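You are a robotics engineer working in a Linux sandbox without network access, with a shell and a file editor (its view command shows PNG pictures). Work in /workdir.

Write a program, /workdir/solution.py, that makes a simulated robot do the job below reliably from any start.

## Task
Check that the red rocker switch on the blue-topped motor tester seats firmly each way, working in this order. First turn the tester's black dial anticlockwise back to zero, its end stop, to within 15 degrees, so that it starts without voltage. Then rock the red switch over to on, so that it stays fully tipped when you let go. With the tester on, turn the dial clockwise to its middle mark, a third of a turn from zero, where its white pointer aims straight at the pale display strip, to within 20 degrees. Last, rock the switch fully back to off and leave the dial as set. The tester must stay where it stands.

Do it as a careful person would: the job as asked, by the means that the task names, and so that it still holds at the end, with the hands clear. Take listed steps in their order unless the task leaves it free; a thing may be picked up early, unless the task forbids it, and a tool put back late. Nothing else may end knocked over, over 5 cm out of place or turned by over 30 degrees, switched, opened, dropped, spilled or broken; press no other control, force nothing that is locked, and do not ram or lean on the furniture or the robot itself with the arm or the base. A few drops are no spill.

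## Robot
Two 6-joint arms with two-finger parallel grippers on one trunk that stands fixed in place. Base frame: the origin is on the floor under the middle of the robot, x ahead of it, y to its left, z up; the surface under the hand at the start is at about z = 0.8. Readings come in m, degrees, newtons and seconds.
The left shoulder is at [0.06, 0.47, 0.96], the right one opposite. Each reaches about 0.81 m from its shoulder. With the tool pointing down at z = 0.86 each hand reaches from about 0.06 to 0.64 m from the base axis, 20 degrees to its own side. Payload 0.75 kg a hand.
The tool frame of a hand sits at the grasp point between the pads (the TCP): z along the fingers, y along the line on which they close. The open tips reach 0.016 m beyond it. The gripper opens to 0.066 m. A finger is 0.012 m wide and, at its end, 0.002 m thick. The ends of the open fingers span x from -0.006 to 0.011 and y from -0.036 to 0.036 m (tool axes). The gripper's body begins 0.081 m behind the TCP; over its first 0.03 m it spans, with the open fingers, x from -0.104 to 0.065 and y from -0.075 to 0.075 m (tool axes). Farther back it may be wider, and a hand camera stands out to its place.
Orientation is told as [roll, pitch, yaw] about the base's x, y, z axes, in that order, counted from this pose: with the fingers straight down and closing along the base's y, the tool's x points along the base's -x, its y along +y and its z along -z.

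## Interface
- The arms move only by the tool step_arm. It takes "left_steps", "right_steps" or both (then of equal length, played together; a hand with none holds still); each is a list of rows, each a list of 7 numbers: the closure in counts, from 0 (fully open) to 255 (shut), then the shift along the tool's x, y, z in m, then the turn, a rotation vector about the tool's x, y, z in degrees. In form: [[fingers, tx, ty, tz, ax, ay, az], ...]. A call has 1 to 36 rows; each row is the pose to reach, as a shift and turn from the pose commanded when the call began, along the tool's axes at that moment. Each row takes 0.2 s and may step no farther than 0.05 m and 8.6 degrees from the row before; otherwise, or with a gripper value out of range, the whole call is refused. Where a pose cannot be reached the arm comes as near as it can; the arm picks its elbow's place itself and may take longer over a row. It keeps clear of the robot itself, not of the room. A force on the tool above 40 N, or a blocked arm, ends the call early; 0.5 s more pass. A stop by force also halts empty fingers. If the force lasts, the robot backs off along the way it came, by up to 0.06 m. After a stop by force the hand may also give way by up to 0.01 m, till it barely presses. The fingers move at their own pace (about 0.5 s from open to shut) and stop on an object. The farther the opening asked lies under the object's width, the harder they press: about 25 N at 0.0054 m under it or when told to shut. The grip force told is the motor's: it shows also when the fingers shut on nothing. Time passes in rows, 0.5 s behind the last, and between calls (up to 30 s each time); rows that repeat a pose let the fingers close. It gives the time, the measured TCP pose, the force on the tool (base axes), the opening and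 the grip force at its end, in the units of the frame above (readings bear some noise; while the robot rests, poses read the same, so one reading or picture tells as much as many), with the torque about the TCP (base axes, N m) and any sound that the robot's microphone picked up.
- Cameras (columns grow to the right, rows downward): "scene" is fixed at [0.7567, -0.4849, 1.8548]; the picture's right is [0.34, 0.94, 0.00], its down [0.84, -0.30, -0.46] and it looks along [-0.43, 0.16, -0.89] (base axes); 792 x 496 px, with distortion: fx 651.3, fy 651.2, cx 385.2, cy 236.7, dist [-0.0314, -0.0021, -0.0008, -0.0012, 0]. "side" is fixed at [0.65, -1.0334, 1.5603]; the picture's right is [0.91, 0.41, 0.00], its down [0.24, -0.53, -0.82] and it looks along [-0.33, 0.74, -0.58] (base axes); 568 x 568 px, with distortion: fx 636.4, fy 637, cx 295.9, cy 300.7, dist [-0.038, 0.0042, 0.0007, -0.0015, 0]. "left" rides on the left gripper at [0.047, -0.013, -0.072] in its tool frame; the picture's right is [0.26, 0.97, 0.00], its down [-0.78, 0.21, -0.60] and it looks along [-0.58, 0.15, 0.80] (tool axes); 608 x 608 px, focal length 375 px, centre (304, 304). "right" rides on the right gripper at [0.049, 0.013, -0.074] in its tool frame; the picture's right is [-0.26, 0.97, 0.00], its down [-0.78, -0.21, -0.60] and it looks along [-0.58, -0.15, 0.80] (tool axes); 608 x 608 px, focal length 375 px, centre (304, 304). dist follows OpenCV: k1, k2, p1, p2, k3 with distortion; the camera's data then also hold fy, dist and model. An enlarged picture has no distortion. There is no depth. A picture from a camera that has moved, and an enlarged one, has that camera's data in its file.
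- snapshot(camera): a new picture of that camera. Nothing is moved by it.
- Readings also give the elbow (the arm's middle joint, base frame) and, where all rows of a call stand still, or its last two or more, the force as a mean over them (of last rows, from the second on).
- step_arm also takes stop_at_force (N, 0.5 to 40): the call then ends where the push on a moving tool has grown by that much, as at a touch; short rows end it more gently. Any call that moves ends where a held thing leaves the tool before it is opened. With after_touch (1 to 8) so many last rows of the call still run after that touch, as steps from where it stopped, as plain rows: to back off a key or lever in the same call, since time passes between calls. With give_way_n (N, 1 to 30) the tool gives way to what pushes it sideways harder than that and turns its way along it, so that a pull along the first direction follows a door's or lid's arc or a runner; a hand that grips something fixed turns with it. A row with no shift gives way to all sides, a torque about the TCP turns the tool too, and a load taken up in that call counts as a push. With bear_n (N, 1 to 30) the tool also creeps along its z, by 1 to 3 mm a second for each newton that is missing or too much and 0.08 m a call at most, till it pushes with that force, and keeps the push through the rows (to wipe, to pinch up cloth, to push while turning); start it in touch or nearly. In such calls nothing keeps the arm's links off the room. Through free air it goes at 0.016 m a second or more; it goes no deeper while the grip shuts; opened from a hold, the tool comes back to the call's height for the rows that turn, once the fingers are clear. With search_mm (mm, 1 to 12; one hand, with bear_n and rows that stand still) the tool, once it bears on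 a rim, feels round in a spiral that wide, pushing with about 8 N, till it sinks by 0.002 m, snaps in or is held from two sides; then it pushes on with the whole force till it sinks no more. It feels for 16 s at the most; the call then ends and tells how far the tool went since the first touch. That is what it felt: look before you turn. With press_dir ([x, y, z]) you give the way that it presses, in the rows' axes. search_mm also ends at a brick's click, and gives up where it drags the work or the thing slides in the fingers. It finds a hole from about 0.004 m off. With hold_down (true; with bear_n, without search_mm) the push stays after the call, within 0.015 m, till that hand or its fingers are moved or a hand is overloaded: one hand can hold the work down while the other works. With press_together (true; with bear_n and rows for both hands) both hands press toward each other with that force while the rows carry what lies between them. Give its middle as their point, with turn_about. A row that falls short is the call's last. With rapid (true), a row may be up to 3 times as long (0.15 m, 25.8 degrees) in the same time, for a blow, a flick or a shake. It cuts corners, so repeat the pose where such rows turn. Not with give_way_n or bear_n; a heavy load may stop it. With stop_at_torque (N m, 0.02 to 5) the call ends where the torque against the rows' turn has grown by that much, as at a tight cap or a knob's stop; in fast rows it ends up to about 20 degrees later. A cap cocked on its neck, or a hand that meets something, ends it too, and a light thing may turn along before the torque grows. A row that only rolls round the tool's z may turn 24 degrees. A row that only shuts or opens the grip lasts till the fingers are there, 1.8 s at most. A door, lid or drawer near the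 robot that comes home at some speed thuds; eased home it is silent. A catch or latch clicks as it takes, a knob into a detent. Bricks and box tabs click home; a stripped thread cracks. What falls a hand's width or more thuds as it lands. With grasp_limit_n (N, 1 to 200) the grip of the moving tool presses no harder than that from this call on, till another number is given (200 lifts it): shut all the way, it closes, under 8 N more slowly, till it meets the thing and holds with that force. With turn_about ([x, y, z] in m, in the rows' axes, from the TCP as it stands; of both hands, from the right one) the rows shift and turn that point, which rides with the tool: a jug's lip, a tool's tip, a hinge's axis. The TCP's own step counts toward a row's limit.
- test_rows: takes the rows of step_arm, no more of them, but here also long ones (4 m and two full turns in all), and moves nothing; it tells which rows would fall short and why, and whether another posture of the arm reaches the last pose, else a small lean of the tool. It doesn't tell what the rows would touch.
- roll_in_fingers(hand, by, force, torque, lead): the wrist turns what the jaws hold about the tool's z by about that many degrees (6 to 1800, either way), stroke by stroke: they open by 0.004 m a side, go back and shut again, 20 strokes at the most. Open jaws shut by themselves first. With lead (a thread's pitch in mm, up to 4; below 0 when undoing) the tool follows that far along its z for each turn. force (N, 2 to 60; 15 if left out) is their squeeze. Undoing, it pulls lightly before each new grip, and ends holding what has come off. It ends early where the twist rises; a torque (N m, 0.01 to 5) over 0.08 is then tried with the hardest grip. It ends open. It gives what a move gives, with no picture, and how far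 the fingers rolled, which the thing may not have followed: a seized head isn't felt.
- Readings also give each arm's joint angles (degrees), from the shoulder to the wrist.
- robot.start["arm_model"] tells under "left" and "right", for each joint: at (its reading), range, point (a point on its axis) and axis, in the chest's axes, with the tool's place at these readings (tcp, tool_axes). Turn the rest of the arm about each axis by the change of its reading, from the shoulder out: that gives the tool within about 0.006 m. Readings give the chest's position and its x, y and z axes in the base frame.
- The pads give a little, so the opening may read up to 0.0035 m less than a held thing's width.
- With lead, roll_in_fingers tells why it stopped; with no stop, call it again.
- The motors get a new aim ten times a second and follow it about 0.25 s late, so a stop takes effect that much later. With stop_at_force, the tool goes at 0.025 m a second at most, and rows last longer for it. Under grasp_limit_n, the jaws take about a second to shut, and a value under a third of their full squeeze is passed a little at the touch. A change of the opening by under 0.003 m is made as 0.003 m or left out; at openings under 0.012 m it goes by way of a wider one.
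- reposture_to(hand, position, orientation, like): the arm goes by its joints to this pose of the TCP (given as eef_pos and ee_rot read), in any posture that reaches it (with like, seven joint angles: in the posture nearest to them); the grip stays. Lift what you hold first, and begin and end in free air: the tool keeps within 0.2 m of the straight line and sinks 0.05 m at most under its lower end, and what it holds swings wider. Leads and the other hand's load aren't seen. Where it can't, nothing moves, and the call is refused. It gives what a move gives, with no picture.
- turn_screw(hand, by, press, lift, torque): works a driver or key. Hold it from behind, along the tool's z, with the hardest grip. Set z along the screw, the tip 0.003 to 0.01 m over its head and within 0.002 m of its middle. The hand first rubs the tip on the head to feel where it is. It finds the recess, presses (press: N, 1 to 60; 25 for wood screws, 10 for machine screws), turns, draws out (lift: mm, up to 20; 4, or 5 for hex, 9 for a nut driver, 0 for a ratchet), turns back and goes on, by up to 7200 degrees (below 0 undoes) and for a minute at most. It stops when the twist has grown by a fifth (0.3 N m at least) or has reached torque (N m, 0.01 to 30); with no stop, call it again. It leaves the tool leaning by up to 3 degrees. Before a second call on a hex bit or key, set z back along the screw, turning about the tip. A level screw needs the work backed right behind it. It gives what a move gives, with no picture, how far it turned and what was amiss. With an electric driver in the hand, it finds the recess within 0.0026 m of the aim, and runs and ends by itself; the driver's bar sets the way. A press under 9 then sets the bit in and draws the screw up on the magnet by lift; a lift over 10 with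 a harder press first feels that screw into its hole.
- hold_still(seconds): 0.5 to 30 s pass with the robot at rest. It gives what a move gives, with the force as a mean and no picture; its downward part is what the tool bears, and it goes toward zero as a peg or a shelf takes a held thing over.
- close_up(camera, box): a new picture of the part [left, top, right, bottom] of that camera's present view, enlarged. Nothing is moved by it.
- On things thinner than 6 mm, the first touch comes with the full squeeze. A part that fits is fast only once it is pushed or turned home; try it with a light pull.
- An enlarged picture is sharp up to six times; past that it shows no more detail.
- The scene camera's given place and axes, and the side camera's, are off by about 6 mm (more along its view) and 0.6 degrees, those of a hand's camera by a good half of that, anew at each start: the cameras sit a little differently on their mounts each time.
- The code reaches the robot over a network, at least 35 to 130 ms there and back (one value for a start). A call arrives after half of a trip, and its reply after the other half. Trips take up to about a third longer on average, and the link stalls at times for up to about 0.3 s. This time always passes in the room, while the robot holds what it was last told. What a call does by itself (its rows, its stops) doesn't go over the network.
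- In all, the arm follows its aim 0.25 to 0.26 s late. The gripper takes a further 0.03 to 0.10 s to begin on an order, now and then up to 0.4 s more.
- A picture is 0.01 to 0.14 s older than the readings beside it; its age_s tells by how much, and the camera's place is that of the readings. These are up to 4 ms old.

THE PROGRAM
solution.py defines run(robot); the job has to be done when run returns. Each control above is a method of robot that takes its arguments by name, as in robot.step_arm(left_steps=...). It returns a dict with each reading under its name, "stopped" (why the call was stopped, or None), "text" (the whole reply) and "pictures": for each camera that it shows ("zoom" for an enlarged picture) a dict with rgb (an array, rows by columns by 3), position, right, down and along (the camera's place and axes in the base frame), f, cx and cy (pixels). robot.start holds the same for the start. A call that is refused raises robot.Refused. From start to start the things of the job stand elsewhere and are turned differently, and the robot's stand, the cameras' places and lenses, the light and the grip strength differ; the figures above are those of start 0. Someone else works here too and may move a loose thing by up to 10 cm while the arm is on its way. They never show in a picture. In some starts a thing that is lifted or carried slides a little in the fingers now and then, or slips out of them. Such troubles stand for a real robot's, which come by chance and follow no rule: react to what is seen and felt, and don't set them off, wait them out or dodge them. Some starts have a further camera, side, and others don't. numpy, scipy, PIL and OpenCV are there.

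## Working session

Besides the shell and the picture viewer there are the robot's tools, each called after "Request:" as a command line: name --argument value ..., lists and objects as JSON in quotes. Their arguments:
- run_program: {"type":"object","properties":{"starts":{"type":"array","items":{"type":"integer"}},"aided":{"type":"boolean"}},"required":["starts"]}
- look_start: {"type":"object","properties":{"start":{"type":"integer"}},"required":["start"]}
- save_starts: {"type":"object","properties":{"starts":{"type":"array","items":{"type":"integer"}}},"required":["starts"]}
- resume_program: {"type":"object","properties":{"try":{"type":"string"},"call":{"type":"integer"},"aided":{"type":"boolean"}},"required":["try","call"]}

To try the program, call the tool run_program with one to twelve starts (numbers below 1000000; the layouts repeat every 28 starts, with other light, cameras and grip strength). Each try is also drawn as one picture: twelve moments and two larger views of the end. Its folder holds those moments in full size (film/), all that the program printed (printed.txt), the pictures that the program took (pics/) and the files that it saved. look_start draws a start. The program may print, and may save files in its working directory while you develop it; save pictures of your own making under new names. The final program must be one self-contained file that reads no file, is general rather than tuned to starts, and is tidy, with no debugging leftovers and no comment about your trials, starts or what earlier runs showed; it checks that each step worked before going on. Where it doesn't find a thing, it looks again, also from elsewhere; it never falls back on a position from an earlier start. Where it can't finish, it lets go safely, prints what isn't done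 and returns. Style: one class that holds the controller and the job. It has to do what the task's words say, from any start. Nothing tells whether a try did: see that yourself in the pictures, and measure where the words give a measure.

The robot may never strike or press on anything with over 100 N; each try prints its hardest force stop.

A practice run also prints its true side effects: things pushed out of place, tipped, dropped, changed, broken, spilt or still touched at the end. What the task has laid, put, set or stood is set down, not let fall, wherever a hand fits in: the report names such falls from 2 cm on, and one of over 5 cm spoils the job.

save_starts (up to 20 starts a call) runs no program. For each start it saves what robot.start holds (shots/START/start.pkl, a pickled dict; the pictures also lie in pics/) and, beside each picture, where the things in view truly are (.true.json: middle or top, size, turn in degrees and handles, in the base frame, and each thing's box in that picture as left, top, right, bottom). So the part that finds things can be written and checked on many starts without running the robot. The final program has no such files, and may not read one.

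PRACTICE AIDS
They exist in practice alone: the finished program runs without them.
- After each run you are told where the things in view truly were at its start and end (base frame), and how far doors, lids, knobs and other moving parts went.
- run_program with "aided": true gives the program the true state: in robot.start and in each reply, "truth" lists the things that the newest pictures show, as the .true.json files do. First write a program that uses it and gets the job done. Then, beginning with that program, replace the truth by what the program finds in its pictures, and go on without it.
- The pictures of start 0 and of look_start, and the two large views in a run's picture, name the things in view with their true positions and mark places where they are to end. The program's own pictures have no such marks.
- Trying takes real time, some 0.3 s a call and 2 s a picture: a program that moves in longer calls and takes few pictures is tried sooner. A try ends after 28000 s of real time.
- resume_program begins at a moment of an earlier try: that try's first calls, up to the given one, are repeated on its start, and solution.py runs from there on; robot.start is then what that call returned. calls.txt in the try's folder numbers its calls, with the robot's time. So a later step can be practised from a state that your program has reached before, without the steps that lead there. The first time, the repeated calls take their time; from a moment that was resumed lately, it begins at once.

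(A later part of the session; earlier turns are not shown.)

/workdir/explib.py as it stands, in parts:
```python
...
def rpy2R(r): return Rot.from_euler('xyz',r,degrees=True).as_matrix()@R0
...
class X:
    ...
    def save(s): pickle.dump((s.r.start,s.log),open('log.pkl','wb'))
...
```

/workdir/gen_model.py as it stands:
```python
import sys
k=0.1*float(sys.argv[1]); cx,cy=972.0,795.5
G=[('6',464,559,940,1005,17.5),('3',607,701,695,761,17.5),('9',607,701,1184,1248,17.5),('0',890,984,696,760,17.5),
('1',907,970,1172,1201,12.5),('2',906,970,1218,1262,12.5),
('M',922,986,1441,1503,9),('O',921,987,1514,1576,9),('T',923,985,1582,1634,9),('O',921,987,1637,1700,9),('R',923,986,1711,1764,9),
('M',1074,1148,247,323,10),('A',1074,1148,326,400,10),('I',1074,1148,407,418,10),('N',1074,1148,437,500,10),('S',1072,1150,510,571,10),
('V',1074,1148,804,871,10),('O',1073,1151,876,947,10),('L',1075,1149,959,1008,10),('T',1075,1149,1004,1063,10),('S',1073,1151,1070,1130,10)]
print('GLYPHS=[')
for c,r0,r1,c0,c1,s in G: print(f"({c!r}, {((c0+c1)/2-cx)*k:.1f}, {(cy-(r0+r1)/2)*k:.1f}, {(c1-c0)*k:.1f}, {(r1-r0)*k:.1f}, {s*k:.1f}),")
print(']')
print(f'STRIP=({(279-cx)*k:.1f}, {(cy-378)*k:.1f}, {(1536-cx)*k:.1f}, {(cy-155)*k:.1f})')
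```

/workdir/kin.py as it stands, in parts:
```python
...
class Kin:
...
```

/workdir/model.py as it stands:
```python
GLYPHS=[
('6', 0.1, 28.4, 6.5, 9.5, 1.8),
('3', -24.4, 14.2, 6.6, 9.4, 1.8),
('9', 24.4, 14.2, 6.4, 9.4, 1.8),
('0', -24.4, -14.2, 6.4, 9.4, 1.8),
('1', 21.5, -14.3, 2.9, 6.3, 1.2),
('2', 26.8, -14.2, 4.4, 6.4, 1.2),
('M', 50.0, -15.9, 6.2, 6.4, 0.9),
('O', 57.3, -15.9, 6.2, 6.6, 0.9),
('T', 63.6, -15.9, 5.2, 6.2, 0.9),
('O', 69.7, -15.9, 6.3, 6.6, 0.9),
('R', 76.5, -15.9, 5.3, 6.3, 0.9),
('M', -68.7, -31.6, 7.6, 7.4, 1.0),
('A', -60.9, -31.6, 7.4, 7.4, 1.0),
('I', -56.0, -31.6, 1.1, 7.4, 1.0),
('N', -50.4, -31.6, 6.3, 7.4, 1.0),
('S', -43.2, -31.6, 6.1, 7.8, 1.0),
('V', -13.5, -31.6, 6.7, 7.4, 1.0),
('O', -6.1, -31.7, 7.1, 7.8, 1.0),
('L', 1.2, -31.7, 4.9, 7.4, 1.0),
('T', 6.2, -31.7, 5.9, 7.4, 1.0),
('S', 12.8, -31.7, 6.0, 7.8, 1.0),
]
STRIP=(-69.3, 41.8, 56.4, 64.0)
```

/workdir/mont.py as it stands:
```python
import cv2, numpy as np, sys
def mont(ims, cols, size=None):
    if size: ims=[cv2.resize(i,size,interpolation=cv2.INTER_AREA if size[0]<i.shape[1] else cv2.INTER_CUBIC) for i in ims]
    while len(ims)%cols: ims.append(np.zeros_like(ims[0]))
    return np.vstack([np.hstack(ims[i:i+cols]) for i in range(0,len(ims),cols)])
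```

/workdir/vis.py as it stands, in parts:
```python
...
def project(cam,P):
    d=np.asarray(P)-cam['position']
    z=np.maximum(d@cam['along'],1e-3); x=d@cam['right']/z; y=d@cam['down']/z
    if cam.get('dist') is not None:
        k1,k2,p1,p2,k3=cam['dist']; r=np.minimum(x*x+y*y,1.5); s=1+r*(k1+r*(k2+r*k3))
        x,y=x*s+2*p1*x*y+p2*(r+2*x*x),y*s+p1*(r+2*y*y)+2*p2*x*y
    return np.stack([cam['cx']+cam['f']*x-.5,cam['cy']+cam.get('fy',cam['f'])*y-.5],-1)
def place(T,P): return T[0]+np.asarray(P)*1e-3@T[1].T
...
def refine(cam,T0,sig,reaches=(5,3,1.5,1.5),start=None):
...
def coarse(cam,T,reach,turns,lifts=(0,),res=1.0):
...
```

View /workdir/view/a.png

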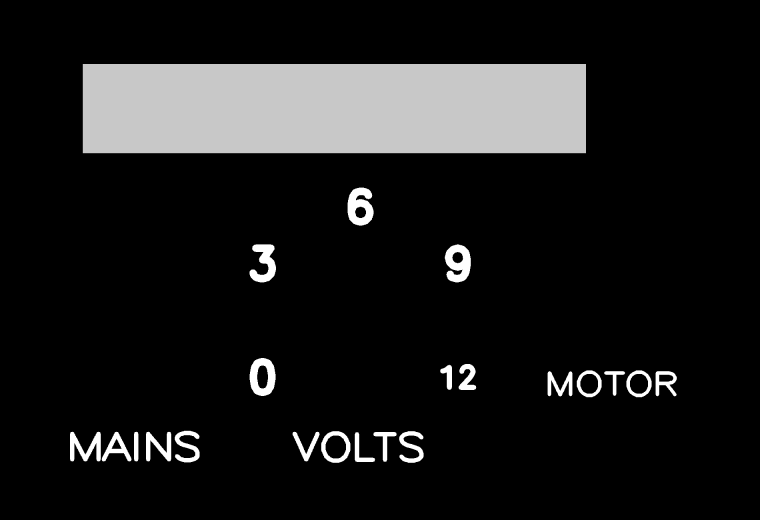

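```bash
cd /workdir; python3 gen_model.py 0.9925 > model.py; cat >> vis.py <<'E'
# outline of a finger's end in the tool frame (mm): (x, distance beyond the inner face, z)
FINGER=np.array([[8.3,11.3,16],[11,0,16],[1,0,16],[-2.2,0,2]])
def finger_shift(cam,p,R,width,edges):
    g=cv2.GaussianBlur(np.sqrt(cam['rgb'].astype('f4').mean(2)),(0,0),1.0)
    from scipy.ndimage import map_coordinates
    from scipy.optimize import minimize
    pts=[];nor=[]
    for E,side in edges:
        E=E*[1,side,1]+[0,side*width*500,0]
        u=project(cam,place((p,R),E))
        for a,b,ua,ub in zip(E,E[1:],u,u[1:]):
            d=(ub-ua)/np.linalg.norm(ub-ua)
            for t in np.linspace(.1,.9,8): pts.append(a+t*(b-a)); nor.append(np.array([-d[1],d[0]])*side)
    pts=np.array(pts);nor=np.array(nor)
    def score(v,w):
        u=project(cam,place((p,R),pts+np.asarray(v)[...,None,:]))
        f=lambda u:map_coordinates(g,[u[...,1],u[...,0]],order=1,mode='nearest')
        return np.minimum(f(u+w*nor)-f(u-w*nor),6).mean(-1)
    a=np.arange(-9,9.1,.75); V=np.stack(np.meshgrid(a,a,a),-1).reshape(-1,3)
    v=V[score(V,3).argmax()]
    r=minimize(lambda v:-score(v,1.2),v,method='Nelder-Mead',options=dict(initial_simplex=v+np.vstack([np.zeros(3),.5*np.eye(3)]),xatol=.02,fatol=1e-4))
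    return r.x,-r.fun
E
cat > t2.py <<'E'
import pickle,json,time
from vis import *
from kin import *
np.set_printoptions(suppress=True,linewidth=200,precision=2)
EL=np.array([[8.3,11.3,16],[11,0,16],[1,0,16],[-2.2,0,2]]); ER=np.array([[8.0,9,16],[11,0,16],[1,0,16],[-1,0,0]])
ims=[];vs=[]
from mont import mont
for i in range(40):
    s=pickle.load(open(f'shots/{i}/start.pkl','rb')); c=s['pictures']['right']; p=np.array(s['right_eef_pos']);R=rpy2R(s['right_ee_rot'])
    v,sc=finger_shift(c,p,R,s['right_grip_width'],[(EL,-1),(ER,1)]); vs.append(np.r_[v,sc])
    im=c['rgb'][...,::-1].copy(); im=cv2.resize(im,None,fx=3,fy=3,interpolation=cv2.INTER_CUBIC); cr=[]
    for E,side in [(EL,-1),(ER,1)]:
        u=(project(c,place((p,R),E*[1,side,1]+[0,side*33,0]+v))+.5)*3-.5
        cv2.polylines(im,[(u*16).astype('i4')],False,(0,255,0),1,cv2.LINE_AA,4); cr.append(cv2.getRectSubPix(im,(260,260),tuple(u.mean(0))))
    ims.append(np.hstack(cr))
vs=np.array(vs); print(vs.mean(0),vs.std(0),vs.min(0),vs.max(0))
cv2.imwrite('view/a.png',mont(ims[:6],3))
E
time python3 t2.py
```

```text
[-3.04  0.19  0.84  4.84] [2.38 2.63 3.58 0.56] [-7.78 -6.54 -9.14  2.52] [2.03 5.08 6.24 5.6 ]
real	0m4.086s
user	0m3.881s
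sys	0m0.439s
```

View /workdir/view/a.png

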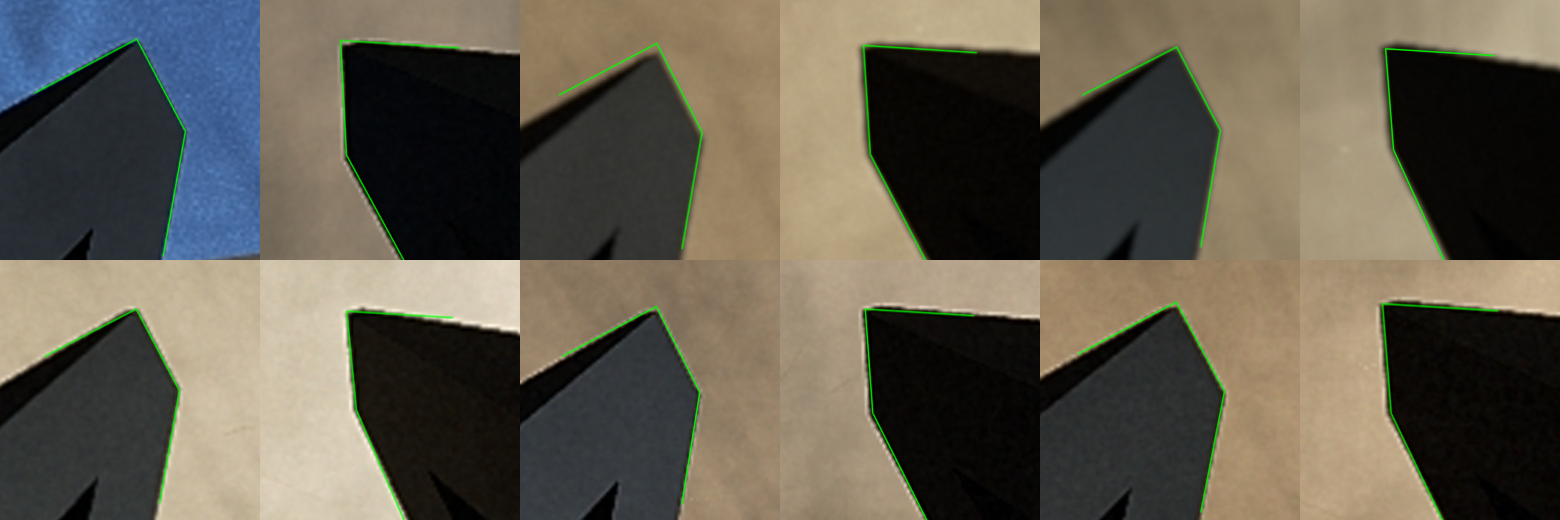

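```bash
cd /workdir; cat > t3.py <<'E'
import pickle
from vis import *
from kin import *
from scipy.ndimage import map_coordinates
from mont import mont
np.set_printoptions(suppress=True,linewidth=200,precision=2)
def segs(th):
    x0,x1,z,a,b,c,t=th
    return np.array([[[x1+b*14,t+c*14,z-14],[x1,t,z]],[[x1,0,z],[x0,0,z]],[[x0,0,z],[x0-a*16,0,z-16]]])
def pts(th,w):
    S=segs(th); out=[]
    for side in(-1,1):
        E=S*[1,side,1]+[0,side*w*500,0]
        out.append(E)
    return np.array(out) # side,seg,2,3
th=np.array([-2,8,16,.2,.2,.3,1.5])
data=[]
EL=np.array([[8.3,11.3,16],[11,0,16],[1,0,16],[-2.2,0,2]]); ER=np.array([[8.0,9,16],[11,0,16],[1,0,16],[-1,0,0]])
for i in range(40):
    s=pickle.load(open(f'shots/{i}/start.pkl','rb')); c=s['pictures']['right']; p=np.array(s['right_eef_pos']);R=rpy2R(s['right_ee_rot'])
    v,sc=finger_shift(c,p,R,.066,[(EL,-1),(ER,1)])
    g=cv2.GaussianBlur(c['rgb'].astype('f4').mean(2),(0,0),1.0)
    ed=[]
    for k,(E,side) in enumerate([(EL,-1),(ER,1)]):
        u=project(c,place((p,R),E*[1,side,1]+[0,side*33,0]+v))
        for j in range(3):
            d=u[j+1]-u[j]; d/=np.linalg.norm(d); n=np.array([-d[1],d[0]])*side
            for t in np.linspace(*[(0,.75),(.2,.8),(.15,1)][j],8):
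                o=u[j]+t*(u[j+1]-u[j]); s_=np.arange(-7,7.01,.25); q=o+s_[:,None]*n
                pr=map_coordinates(g,[q[:,1],q[:,0]],order=3); gr=np.gradient(pr); m=gr.argmax()
                if gr[m]>1.5: ed.append((k,j,*q[m]))
    data.append((c,p,R,np.array(ed),v+[3,0,0]))
def res(x):
    th=x[:7]; V=x[7:].reshape(-1,4); r=[]
    for (c,p,R,ed,_),v in zip(data,V):
        u=project(c,place((p,R),pts(th,.066)+v[:3])); a=np.radians(v[3]); m=u.reshape(-1,2).mean(0); u=(u-m)@np.array([[np.cos(a),np.sin(a)],[-np.sin(a),np.cos(a)]])+m
        k=ed[:,0].astype(int);j=ed[:,1].astype(int); A=u[k,j,0];d=u[k,j,1]-A; d/=np.linalg.norm(d,axis=1)[:,None]
        r.append((ed[:,2]-A[:,0])*d[:,1]-(ed[:,3]-A[:,1])*d[:,0])
    return np.r_[np.concatenate(r),V.mean(0)*30,V[:,3]]
x=np.r_[th,np.array([np.r_[d[4],0] for d in data]).ravel()]
r=least_squares(res,x,loss='soft_l1',f_scale=.5,max_nfev=15)
print(r.x[:7],np.median(np.abs(r.fun)),np.percentile(np.abs(r.fun),95)); V=r.x[7:].reshape(-1,4); print(V.std(0),np.abs(V).max(0)); print(segs(r.x[:7]))
np.save('fingV.npy',V)
E
time python3 t3.py
```

```text
[-2.14  8.97 17.04  0.17  0.22  0.36 -2.71] 0.1307531302767288 0.6450039528307603
[2.23 2.64 3.71 0.39] [ 4.62  6.64 11.44  2.34]
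[[[12.1   2.37  3.04]
  [ 8.97 -2.71 17.04]]

 [[ 8.97  0.   17.04]
  [-2.14  0.   17.04]]

 [[-2.14  0.   17.04]
  [-4.88  0.    1.04]]]
real	0m16.549s
user	0m17.370s
sys	0m0.523s
```

```bash
cd /workdir; python3 - <<'E'
s=open('vis.py').read()
s=s[:s.index("# outline of a finger")]
s+='''
from scipy.ndimage import map_coordinates
FINGER=np.array([[[12.6,2.4,2],[10.6,-.9,11]],[[7.3,0,16],[.6,0,16]],[[-2,0,13.6],[-4.4,0,0]]])
def finger_shift(cam,p,R,width):
    g=cv2.GaussianBlur(cam['rgb'].astype('f4').mean(2),(0,0),1.0)
    P=[];N=[]
    for side in(-1,1):
        for E in FINGER*[1,side,1]+[0,side*width*500,0]:
            d=np.diff(project(cam,place((p,R),E)),axis=0)[0]
            P+=list(np.linspace(*E,8)); N+=[side*np.array([-d[1],d[0]])/np.linalg.norm(d)]*8
    P=np.array(P);N=np.array(N)
    at=lambda v:project(cam,place((p,R),P+v[...,None,:]))
    f=lambda u,o=1:map_coordinates(g,[u[...,1],u[...,0]],order=o,mode='nearest')
    a=np.arange(-12,12.1,.8); V=np.stack(np.meshgrid(a,a,a),-1).reshape(-1,3); u=at(V)
    v=V[np.minimum(np.sqrt(f(u+3*N))-np.sqrt(f(u-3*N)),5).mean(-1).argmax()]
    for reach in(6,3):
        s=np.arange(-reach,reach+.1,.25); u=at(v)+s[:,None,None]*N
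        gr=np.gradient(f(u,3),axis=0); edge=u[gr.argmax(0),np.arange(len(P))]; ok=gr.max(0)>1
        r=least_squares(lambda v:((at(v)-edge)*N).sum(1)*ok,v,loss='soft_l1',f_scale=.5); v=r.x
    return v,(ok&(np.abs(r.fun)<1.2)).mean()
'''
open('vis.py','w').write(s)
E
cat > t2.py <<'E'
import pickle,json,time
from vis import *
from kin import *
np.set_printoptions(suppress=True,linewidth=200,precision=2)
vs=[]
for i in range(40):
    s=pickle.load(open(f'shots/{i}/start.pkl','rb')); c=s['pictures']['right']; p=np.array(s['right_eef_pos']);R=rpy2R(s['right_ee_rot'])
    v,sc=finger_shift(c,p,R,s['right_grip_width']); vs.append(np.r_[v,sc])
vs=np.array(vs); print(vs.mean(0),vs.std(0),vs.min(0),vs.max(0)); print(vs[:,3]); d=vs[:,:3]-np.load('fingV.npy')[:,:3]; print(d.mean(0),d.std(0),np.abs(d).max(0))
E
python3 t2.py; cat > t4.py <<'E'
import pickle,json,time,sys
from vis import *
from kin import *
np.set_printoptions(suppress=True,linewidth=200,precision=1)
st,log=pickle.load(open(sys.argv[1]+'/log.pkl','rb'))
D=np.array([t for t in st['truth'] if t['name']=='volts dial'][0]['pivot']); Rz=Rot.from_euler('z',-90,degrees=True).as_matrix()
v,sc=finger_shift(st['pictures']['right'],np.array(st['right_eef_pos']),rpy2R(st['right_ee_rot']),st['right_grip_width']); print('finger',v,sc)
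last=st;T=None;K=Kin(st)
for tag,p,R,o in log:
    if 'right_eef_pos' in o: last=o
    if tag!='snap': name=tag; continue
    if 'right' not in o['pictures']: continue
    p=np.array(last['right_eef_pos']);R=rpy2R(last['right_ee_rot'])
    c=dict(o['pictures']['right']); c['position']=c['position']-R@v*1e-3
    fs=finger_shift(c,p,R,last['right_grip_width'])
    sc,T=coarse(c,(D,Rz) if T is None else T,35,(-4,0,4),(-.15,-.1,-.05,0,.05,.1,.15))
    r=refine(c,T,np.array([30,30,30,5,5,5]))
    if r is None: print(name,'fail',sc); T=None; continue
    T,P,e,S=r
    Q=Rz@T[1].T  # read -> true
    pt=D+Q@(p-T[0]); rv=Rot.from_matrix(Q).as_rotvec(degrees=True)
    print(f'{name:8s} sc {sc:.2f} n {len(P)} in {(e<1.5).sum()} e {np.median(e):.2f} | tcp true-read',(pt-p)*1e3,'rot',rv,'tool',R.T@rv,'plate',(T[0]-D)*1e3,'fing',fs[0],round(fs[1],2))
E
python3 t4.py runs/005_start9; python3 t4.py runs/004_start2
```

```text
[-0.73  0.33  1.19  0.84] [2.57 2.68 3.22 0.14] [-9.54 -6.41 -8.93  0.46] [4.15 5.19 6.39 1.  ]
[0.98 0.6  0.79 0.83 0.83 0.77 1.   0.67 1.   0.58 1.   0.83 0.79 0.79 0.85 0.81 0.83 0.9  0.92 0.98 0.98 0.83 0.92 1.   0.79 0.94 0.83 1.   0.85 0.92 0.5  0.79 1.   0.98 0.46 0.94 0.79 0.6  0.77
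 0.96]
[-0.73  0.16  1.18] [0.72 0.41 1.63] [ 5.16  2.71 11.32]
finger [ 1.5 -2.2  0.3] 0.5833333333333334
repos    sc 0.69 n 25 in 25 e 0.13 | tcp true-read [-0.6  0.1  0. ] rot [0.8 1.7 0.9] tool [-1.8  1.  -0.5] plate [ 6.4 -4.   2.4] fing [-0.8  0.2  0.3] 0.58
base     sc 0.71 n 11 in 11 e 0.23 | tcp true-read [ 0.8 -2.2 -0.8] rot [0.5 1.6 0.8] tool [-1.5  1.  -0.1] plate [2.5 1.  1.1] fing [-2.3  1.6  8.1] 0.52
hold     sc 0.81 n 15 in 15 e 0.29 | tcp true-read [ 0.8 -2.2 -0.8] rot [0.6 1.5 0.8] tool [-1.5  0.9 -0.1] plate [1.7 0.8 1.6] fing [ 0.6  0.2 -0.2] 0.46
hold     sc 0.80 n 18 in 18 e 0.29 | tcp true-read [ 1.  -2.  -0.6] rot [0.4 1.5 0.8] tool [-1.4  1.  -0.1] plate [1.4 0.8 1.5] fing [ 0.7  0.4 -0.4] 0.33
hold     sc 0.63 n 7 in 7 e 0.35 | tcp true-read [ 1.2 -2.3 -0.9] rot [0.5 1.8 0.6] tool [-1.5  1.2  0.1] plate [2.4 1.5 0.5] fing [0.  0.3 1.6] 0.46
hold     sc 0.64 n 7 in 7 e 0.37 | tcp true-read [ 1.2 -2.4 -0.7] rot [0.4 1.8 0.5] tool [-1.4  1.2  0.1] plate [2.7 1.6 0.2] fing [0.4 0.5 1.7] 0.54
hold     sc 0.80 n 15 in 15 e 0.35 | tcp true-read [ 1.  -2.1 -0.8] rot [0.6 1.5 0.8] tool [-1.5  1.  -0.1] plate [1.5 0.7 1.6] fing [ 1.   0.  -0.6] 0.46
roll-30  sc 0.73 n 14 in 14 e 0.28 | tcp true-read [ 0.6 -2.7 -1.1] rot [0.4 1.5 0.6] tool [-1.7  0.2 -0. ] plate [2.1 1.9 1.3] fing [-0.2  0.3  0.4] 0.5
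roll-10  sc 0.73 n 13 in 13 e 0.28 | tcp true-read [ 0.7 -2.5 -0.8] rot [0.5 1.5 0.7] tool [-1.6  0.7 -0. ] plate [2.  1.5 1. ] fing [ 0.8  0.3 -0.5] 0.46
roll10   sc 0.79 n 13 in 13 e 0.41 | tcp true-read [ 0.8 -2.3 -1.2] rot [0.7 1.5 0.7] tool [-1.4  1.1 -0. ] plate [1.8 1.  1.4] fing [ 0.6 -0.3 -0.1] 0.42
roll30   sc 0.79 n 15 in 15 e 0.39 | tcp true-read [ 1.  -2.1 -1.3] rot [0.7 1.3 0.8] tool [-0.9  1.4 -0.1] plate [1.4 0.8 1.4] fing [ 0.5 -0.2 -0.4] 0.56
roll10   sc 0.80 n 13 in 13 e 0.39 | tcp true-read [ 1.  -2.5 -1.3] rot [0.7 1.5 0.7] tool [-1.4  1.1 -0. ] plate [1.6 1.2 1.4] fing [ 0.7 -0.3 -0.2] 0.42
roll-10  sc 0.75 n 13 in 12 e 0.27 | tcp true-read [ 0.7 -2.5 -0.9] rot [0.5 1.5 0.7] tool [-1.6  0.7 -0. ] plate [2.  1.5 1.1] fing [ 0.6  0.3 -0.3] 0.46
dh-30    sc 0.64 n 13 in 13 e 0.24 | tcp true-read [ 1.  -3.2 -3.7] rot [0.5 1.9 0.8] tool [-0.9  1.9 -0.4] plate [3.  2.1 4. ] fing [ 0.4 -0.1 -0.9] 0.58
dh-15    sc 0.72 n 15 in 15 e 0.38 | tcp true-read [ 1.  -3.  -2.5] rot [0.5 1.6 0.7] tool [-1.2  1.4 -0.2] plate [1.7 2.1 2.7] fing [ 0.7  0.2 -0.7] 0.52
dh0      sc 0.74 n 15 in 15 e 0.31 | tcp true-read [ 1.1 -2.8 -1. ] rot [0.6 1.6 0.8] tool [-1.6  1.  -0.1] plate [1.7 1.6 1.2] fing [ 1.1  0.4 -0.4] 0.52
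dh15     sc 0.68 n 13 in 12 e 0.28 | tcp true-read [ 0.5 -1.8  0.3] rot [0.7 1.2 0.9] tool [-1.6  0.3 -0.1] plate [ 1.8  0.4 -0.2] fing [ 0.7  0.2 -0.5] 0.5
dh30     sc 0.67 n 9 in 9 e 0.18 | tcp true-read [ 0.4 -0.9  2. ] rot [0.4 0.9 1.2] tool [-1.5  0.1 -0.5] plate [ 1.7 -0.2 -1.9] fing [-2.4  1.6  7.8] 0.54
dh0      sc 0.63 n 15 in 15 e 0.31 | tcp true-read [ 1.2 -2.5 -1. ] rot [0.6 1.6 0.8] tool [-1.6  1.  -0.1] plate [1.7 1.4 1.1] fing [ 1.4  0.2 -0.5] 0.54
g100     sc 0.78 n 15 in 15 e 0.28 | tcp true-read [ 1.3 -2.6 -1. ] rot [0.7 1.6 0.8] tool [-1.6  1.  -0.1] plate [1.6 1.4 1.1] fing [ 0.9  0.4 -0.9] 0.52
g130     sc 0.74 n 14 in 14 e 0.31 | tcp true-read [ 0.8 -2.8 -0.8] rot [0.7 1.6 0.8] tool [-1.7  1.  -0.1] plate [2.1 1.5 1. ] fing [ 0.8  0.5 -1.5] 0.48
g160     sc 0.76 n 14 in 14 e 0.33 | tcp true-read [ 0.8 -2.6 -0.9] rot [0.7 1.6 0.8] tool [-1.7  1.  -0.1] plate [2.  1.3 1. ] fing [ 1.   0.4 -2. ] 0.46
g255     sc 0.79 n 15 in 15 e 0.27 | tcp true-read [ 0.8 -2.7 -0.7] rot [0.6 1.6 0.8] tool [-1.6  1.  -0.1] plate [2.1 1.5 0.9] fing [  5.6   3.9 -10.2] 0.23
finger [-4.8 -0.9  2.6] 0.7916666666666666
repos    sc 0.71 n 22 in 22 e 0.19 | tcp true-read [ 1.1 -0.5 -1.2] rot [0.6 1.3 0.3] tool [-1.2  0.7 -0. ] plate [ 1.9 -1.1  2.6] fing [0.2 0.2 0.6] 0.73
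back0.1  sc 0.77 n 23 in 22 e 0.35 | tcp true-read [ 2.2 -3.1 -1.5] rot [ 0.2  0.9 -0.2] tool [-0.4  0.7  0.5] plate [-1.3  3.1  2.2] fing [ 1.1  0.2 -0.4] 0.44
back0.06 sc 0.70 n 22 in 20 e 0.38 | tcp true-read [ 2.5 -4.2 -1.9] rot [ 0.2  0.9 -0.3] tool [-0.4  0.7  0.6] plate [-1.8  4.2  2.3] fing [ 0.3  0.6 -0.7] 0.54
back0.035 sc 0.59 n 18 in 16 e 0.38 | tcp true-read [ 2.7 -4.4 -1.9] rot [ 0.2  0.8 -0.3] tool [-0.3  0.6  0.6] plate [-2.4  4.4  2.1] fing [0.5 0.4 0.4] 0.58
dh-30    sc 0.56 n 19 in 19 e 0.29 | tcp true-read [ 1.8 -5.  -4.1] rot [ 0.1  1.1 -0.2] tool [-0.   1.1  0.2] plate [-1.3  5.1  4.4] fing [ 0.3  0.  -0.4] 0.77
dh30     sc 0.50 n 19 in 18 e 0.41 | tcp true-read [ 3.4 -3.4  0.6] rot [ 0.5  0.8 -0.3] tool [-0.6 -0.1  0.8] plate [-3.1  3.2 -0.7] fing [ 0.9  0.7 -0.5] 0.73
sw fail 0.27118558
```

```bash
cd /workdir; sed -i 's/    return v,(ok&(np.abs(r.fun)<1.2)).mean()/    finger_shift.dbg=(r.fun,at(v),edge,ok)\n    return v,(ok\&(np.abs(r.fun)<1.2)).mean()/' vis.py; cat > t5.py <<'E'
import pickle
from vis import *
from kin import *
from mont import mont
np.set_printoptions(suppress=True,linewidth=220,precision=1)
ims=[];RR=[]
for i in range(40):
    s=pickle.load(open(f'shots/{i}/start.pkl','rb')); c=s['pictures']['right']; p=np.array(s['right_eef_pos']);R=rpy2R(s['right_ee_rot'])
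    v,sc=finger_shift(c,p,R,s['right_grip_width']); f,u,e,ok=finger_shift.dbg; RR.append(f)
    if i in (1,9,30,34,37,7):
        print(i,v,f.reshape(6,8).mean(1),ok.reshape(6,8).sum(1))
        im=cv2.resize(c['rgb'][...,::-1],None,fx=3,fy=3,interpolation=cv2.INTER_CUBIC)
        for a in u: cv2.circle(im,tuple(((a+.5)*3).astype(int)),2,(0,255,0),-1)
        ims.append(np.hstack([cv2.getRectSubPix(im,(260,260),tuple(3*u[k*24:k*24+24].mean(0))) for k in (0,1)]))
print(np.median(RR,0).reshape(6,8)); print(np.std(RR,0).reshape(6,8))
cv2.imwrite('view/a.png',mont(ims,3))
E
python3 t5.py
```

```text
1 [0.  2.6 1.9] [ 1.   0.7 -0.6 -3.  -2.   0.7] [8 8 8 8 8 8]
7 [-0.8 -1.1 -3.5] [ 0.9  0.9 -0.6 -2.8 -1.2  0.7] [8 8 8 8 8 8]
9 [ 1.5 -2.2  0.3] [ 0.8  0.9 -0.7 -2.9 -1.7  0.8] [8 8 8 8 8 8]
30 [-0.8 -6.4  6. ] [ 1.1  0.7 -0.7 -2.8 -1.5  0.8] [8 8 8 8 8 8]
34 [-0.7 -4.5  3.1] [ 1.2  0.7 -0.6 -2.7 -1.5  0.9] [8 8 8 8 8 8]
37 [ 2.3 -1.3  1.1] [ 0.9  0.7 -0.6 -2.2 -1.2  0.7] [8 8 8 8 8 8]
[[ 0.6  0.7  0.7  0.7  0.6  0.6  0.6  0.5]
 [ 0.5  0.5  0.5  0.5  0.5  0.5  0.5  0.5]
 [ 0.  -0.  -0.2 -0.4 -0.5 -0.6 -0.7 -0.8]
 [-1.9 -1.7 -1.7 -1.7 -1.5 -1.6 -1.3 -0.1]
 [-0.5 -0.5 -0.6 -0.7 -0.7 -0.7 -0.7 -0.7]
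 [-0.5 -0.2  0.   0.3  0.6  0.8  1.1  1.5]]
[[0.4 0.4 0.3 0.3 0.3 0.3 0.3 0.3]
 [0.3 0.3 0.2 0.3 0.2 0.2 0.2 0.2]
 [0.2 0.2 0.2 0.2 0.2 0.3 0.3 0.3]
 [0.9 0.9 0.9 0.8 0.8 0.8 0.9 0.9]
 [0.5 0.5 0.5 0.5 0.4 0.4 0.4 0.4]
 [0.2 0.2 0.2 0.2 0.3 0.4 0.4 0.5]]
```

View /workdir/view/a.png

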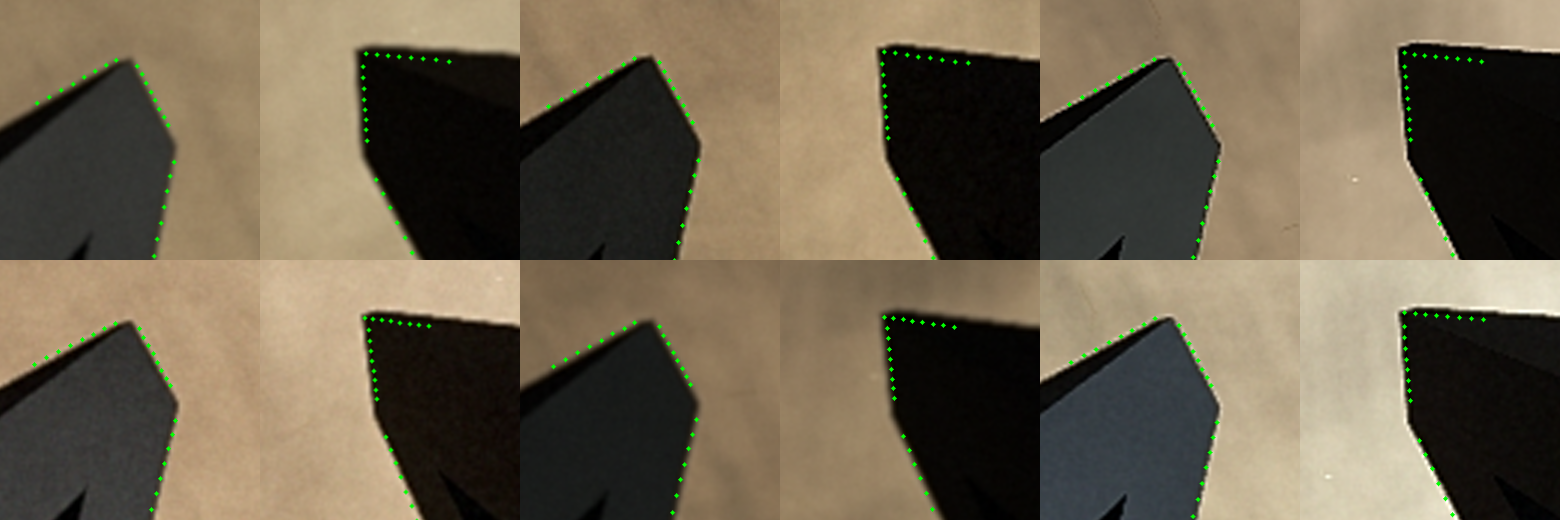

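```bash
cd /workdir; python3 - <<'E'
s=open('t3.py').read()
s=s.replace('''    x0,x1,z,a,b,c,t=th
    return np.array([[[x1+b*14,t+c*14,z-14],[x1,t,z]],[[x1,0,z],[x0,0,z]],[[x0,0,z],[x0-a*16,0,z-16]]])''','''    x0,a,l1,l2,r1,r2,_=th
    return np.array([[[[u2,6,2],[u1,2.5,13.5]],[[7.5,0,16],[.5,0,16]],[[x0,0,13.5],[x0-a,0,0]]] for u1,u2 in((l1,l2),(r1,r2))])''')
s=s.replace("E=S*[1,side,1]","E=S[(side+1)//2]*[1,side,1]").replace("th=np.array([-2,8,16,.2,.2,.3,1.5])","th=np.array([-2,3,10,12,10,12,0.])")
s=s.replace("v,sc=finger_shift(c,p,R,.066,[(EL,-1),(ER,1)])","v,sc=finger_shift(c,p,R,.066); v=v-[2.2,0,0]")
s=s.replace("V.mean(0)*30,V[:,3]]","V.mean(0)*[30,0,0,30],V[:,3],x[6]]")
s=s.replace("print(V.std(0)","print(V.mean(0),V.std(0)")
open('t3.py','w').write(s)
E
python3 t3.py
```

```text
[-2.69  2.3   8.32 11.09  7.79 10.61 -0.  ] 0.14243711344813104 0.6093161241478977
[-0.02  0.24  1.3  -0.54] [2.64 2.7  3.23 0.25] [9.27 6.62 8.85 1.09]
[[[[11.09  6.    2.  ]
   [ 8.32  2.5  13.5 ]]

  [[ 7.5   0.   16.  ]
   [ 0.5   0.   16.  ]]

  [[-2.69  0.   13.5 ]
   [-4.99  0.    0.  ]]]


 [[[10.61  6.    2.  ]
   [ 7.79  2.5  13.5 ]]

  [[ 7.5   0.   16.  ]
   [ 0.5   0.   16.  ]]

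  [[-2.69  0.   13.5 ]
   [-4.99  0.    0.  ]]]]
```

```bash
cd /workdir; cat > t3.py <<'E'
import pickle
from vis import *
from kin import *
np.set_printoptions(suppress=True,linewidth=200,precision=2)
def segs(th):
    e=th[8]
    return np.array([[[[u2,6,2],[u1,2.5,13.5]],[[6.5,e,16],[0,e,16]],[[x0,e,13.5],[x1,e,0]]] for x0,x1,u1,u2 in(th[:4],th[4:8])])
def pts(th,w): return np.array([S*[1,side,1]+[0,side*w*500,0] for S,side in zip(segs(th),(-1,1))])
th=np.array([-2.9,-5.2,8.1,10.9,-2.4,-4.7,8.1,10.9,0])
obs=[];V=[]
for i in range(40):
    s=pickle.load(open(f'shots/{i}/start.pkl','rb')); c=s['pictures']['right']; p=np.array(s['right_eef_pos']);R=rpy2R(s['right_ee_rot'])
    v,sc=finger_shift(c,p,R,.066); V.append(np.r_[v+[.7,0,0],0]); obs.append((i,c,p,R,.066))
st,log=pickle.load(open('runs/005_start9/log.pkl','rb'))
for tag,_,_,o in log:
    if tag in('g100','g130','g160'): name=tag; last=o
    elif tag=='snap' and 'last' in dir() and last is not None:
        for k in range(3): obs.append((9,o['pictures']['right'],np.array(last['right_eef_pos']),rpy2R(last['right_ee_rot']),last['right_grip_width']))
        last=None
x=np.r_[th,np.ravel(V)]
def uv(th,v,c,p,R,w):
    u=project(c,place((p,R),pts(th,w)+v[:3])); a=np.radians(v[3]); m=np.array([304,240]); return (u-m)@np.array([[np.cos(a),np.sin(a)],[-np.sin(a),np.cos(a)]])+m
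def unpack(x):
    V=x[9:].reshape(-1,4).copy(); V[:,0]-=V[:,0].mean(); V[:,3]-=V[:,3].mean(); return x[:9],V
for it in range(2):
    th,V=unpack(x); ED=[]
    for i,c,p,R,w in obs:
        g=cv2.GaussianBlur(c['rgb'].astype('f4').mean(2),(0,0),1.0); u=uv(th,V[i],c,p,R,w); ed=[]
        for k,side in enumerate((-1,1)):
            for j in range(3):
                d=u[k,j,1]-u[k,j,0]; d/=np.linalg.norm(d); n=np.array([-d[1],d[0]])*side
                for o in np.linspace(*u[k,j],8):
                    q=o+np.arange(-6,6.01,.125)[:,None]*n
                    gr=np.gradient(map_coordinates(g,[q[:,1],q[:,0]],order=3)); m=gr.argmax()
                    if gr[m]>.6: ed.append((k,j,*q[m]))
        ED.append(np.array(ed))
    def res(x):
        th,V=unpack(x); r=[]
        for (i,c,p,R,w),ed in zip(obs,ED):
            u=uv(th,V[i],c,p,R,w); k=ed[:,0].astype(int);j=ed[:,1].astype(int); A=u[k,j,0];d=u[k,j,1]-A; d/=np.linalg.norm(d,axis=1)[:,None]
            r.append((ed[:,2]-A[:,0])*d[:,1]-(ed[:,3]-A[:,1])*d[:,0])
        return np.r_[np.concatenate(r),V[:,3]*.3]
    r=least_squares(res,x,loss='soft_l1',f_scale=.5,max_nfev=10); x=r.x
th,V=unpack(x)
print(th,np.median(np.abs(r.fun)),np.percentile(np.abs(r.fun),95)); print(V.mean(0),V.std(0),np.abs(V).max(0)); print(segs(th).round(1).tolist())
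np.save('fingV.npy',V)
E
python3 t3.py
```

```text
[-3.62 -6.41  7.56 10.29 -3.26 -4.42  7.76 10.65  0.41] 0.124094704846474 0.9908554543470522
[0.   0.01 2.35 0.  ] [2.65 2.73 3.26 0.25] [9.27 6.92 7.92 0.58]
[[[[10.3, 6.0, 2.0], [7.6, 2.5, 13.5]], [[6.5, 0.4, 16.0], [0.0, 0.4, 16.0]], [[-3.6, 0.4, 13.5], [-6.4, 0.4, 0.0]]], [[[10.6, 6.0, 2.0], [7.8, 2.5, 13.5]], [[6.5, 0.4, 16.0], [0.0, 0.4, 16.0]], [[-3.3, 0.4, 13.5], [-4.4, 0.4, 0.0]]]]
```

```bash
cd /workdir; python3 - <<'E'
s=open('vis.py').read()
s=s.replace("FINGER=np.array([[[12.6,2.4,2],[10.6,-.9,11]],[[7.3,0,16],[.6,0,16]],[[-2,0,13.6],[-4.4,0,0]]])",
"FINGER={-1:np.array([[[10.3,6,4.3],[7.6,2.5,15.8]],[[6.5,.4,18.3],[0,.4,18.3]],[[-3.6,.4,15.8],[-6.4,.4,2.3]]]),\n 1:np.array([[[10.6,6,4.3],[7.8,2.5,15.8]],[[6.5,.4,18.3],[0,.4,18.3]],[[-3.3,.4,15.8],[-4.4,.4,2.3]]])}")
s=s.replace("for E in FINGER*[1,side,1]","for E in FINGER[side]*[1,side,1]")
open('vis.py','w').write(s)
E
python3 t2.py; sed -i 's/if i in (1,9,30,34,37,7)/if i in (0,1,8,9,23,30)/' t5.py; python3 t5.py;  python3 t4.py runs/005_start9 | sed 's/|.*fing/ fing/' | sed -n '1,4p;9,10p;20,25p'
```

```text
[ 0.02  0.02 -0.01  0.98] [2.65 2.71 3.26 0.05] [ -9.21  -6.78 -10.25   0.71] [5.05 4.94 5.26 1.  ]
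[1.   0.71 1.   1.   1.   1.   1.   0.98 1.   0.83 0.92 1.   1.   1.   1.   1.   1.   1.   1.   1.   1.   1.   1.   1.   1.   1.   1.   1.   1.   1.   0.98 1.   1.   1.   0.98 1.   1.   1.   1.
 1.  ]
[ 0.02  0.01 -2.37] [0.05 0.06 0.1 ] [0.13 0.14 2.59]
0 [ 2.3  2.6 -4.5] [-0.9 -0.3  0.1  0.6  0.8 -0.4] [8 8 8 8 8 8]
1 [0.9 2.3 1. ] [ 1.2  0.5 -0.3 -1.3 -0.8  0.2] [8 8 8 8 8 8]
8 [-0.7  4.1 -0.1] [-0.1 -0.3  0.3  0.2  0.2 -0.1] [8 8 8 8 8 8]
9 [ 2.4 -2.5 -0.7] [ 0.8  0.9 -0.5 -1.6 -0.9  0.3] [8 8 8 8 8 8]
23 [ 2.4  4.6 -3.8] [-0.2 -0.2  0.1  0.2  0.4 -0.4] [8 8 8 8 8 8]
30 [ 0.1 -6.8  5. ] [ 0.8  0.6 -0.4 -0.8 -0.9  0.5] [8 8 8 8 8 8]
[[-0.   0.1 -0.  -0.   0.1  0.2  0.2  0.2]
 [-0.  -0.   0.  -0.  -0.  -0.  -0.  -0. ]
 [ 0.   0.   0.  -0.   0.   0.   0.  -0. ]
 [-0.3 -0.1 -0.  -0.1  0.2 -0.   0.1  0.2]
 [ 0.   0.  -0.  -0.  -0.  -0.  -0.1 -0.2]
 [-0.   0.   0.   0.   0.   0.   0.   0. ]]
[[0.6 0.6 0.5 0.5 0.5 0.5 0.5 0.5]
 [0.4 0.3 0.4 0.3 0.3 0.3 0.3 0.3]
 [0.2 0.2 0.2 0.2 0.2 0.3 0.3 0.4]
 [0.7 0.7 0.6 0.6 0.6 0.6 0.6 0.6]
 [0.4 0.5 0.5 0.4 0.5 0.4 0.4 0.4]
 [0.1 0.1 0.2 0.2 0.3 0.3 0.5 0.6]]
finger [ 2.4 -2.5 -0.7] 0.8333333333333334
repos    sc 0.69 n 25 in 25 e 0.14  fing [-0.8  0.2  0.3] 0.77
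base     sc 0.70 n 11 in 11 e 0.23  fing [ 0.2  0.3 -0.4] 0.67
hold     sc 0.81 n 15 in 15 e 0.29  fing [0. 0. 0.] 0.29
roll-30  sc 0.75 n 14 in 14 e 0.29  fing [-0.3  0.3 -0.3] 0.83
roll-10  sc 0.74 n 13 in 13 e 0.29  fing [ 0.5  0.4 -0.6] 0.65
dh0      sc 0.63 n 15 in 15 e 0.31  fing [ 0.7  0.3 -0.8] 0.65
g100     sc 0.78 n 15 in 15 e 0.28  fing [ 0.5  0.3 -0.3] 0.77
g130     sc 0.74 n 14 in 14 e 0.31  fing [ 0.1  0.4 -0.4] 0.58
g160     sc 0.76 n 14 in 14 e 0.33  fing [ 0.1  0.2 -0.4] 0.6
g255     sc 0.79 n 15 in 15 e 0.27  fing [-128341.7  -48164.6  300848.2] 0.23
```

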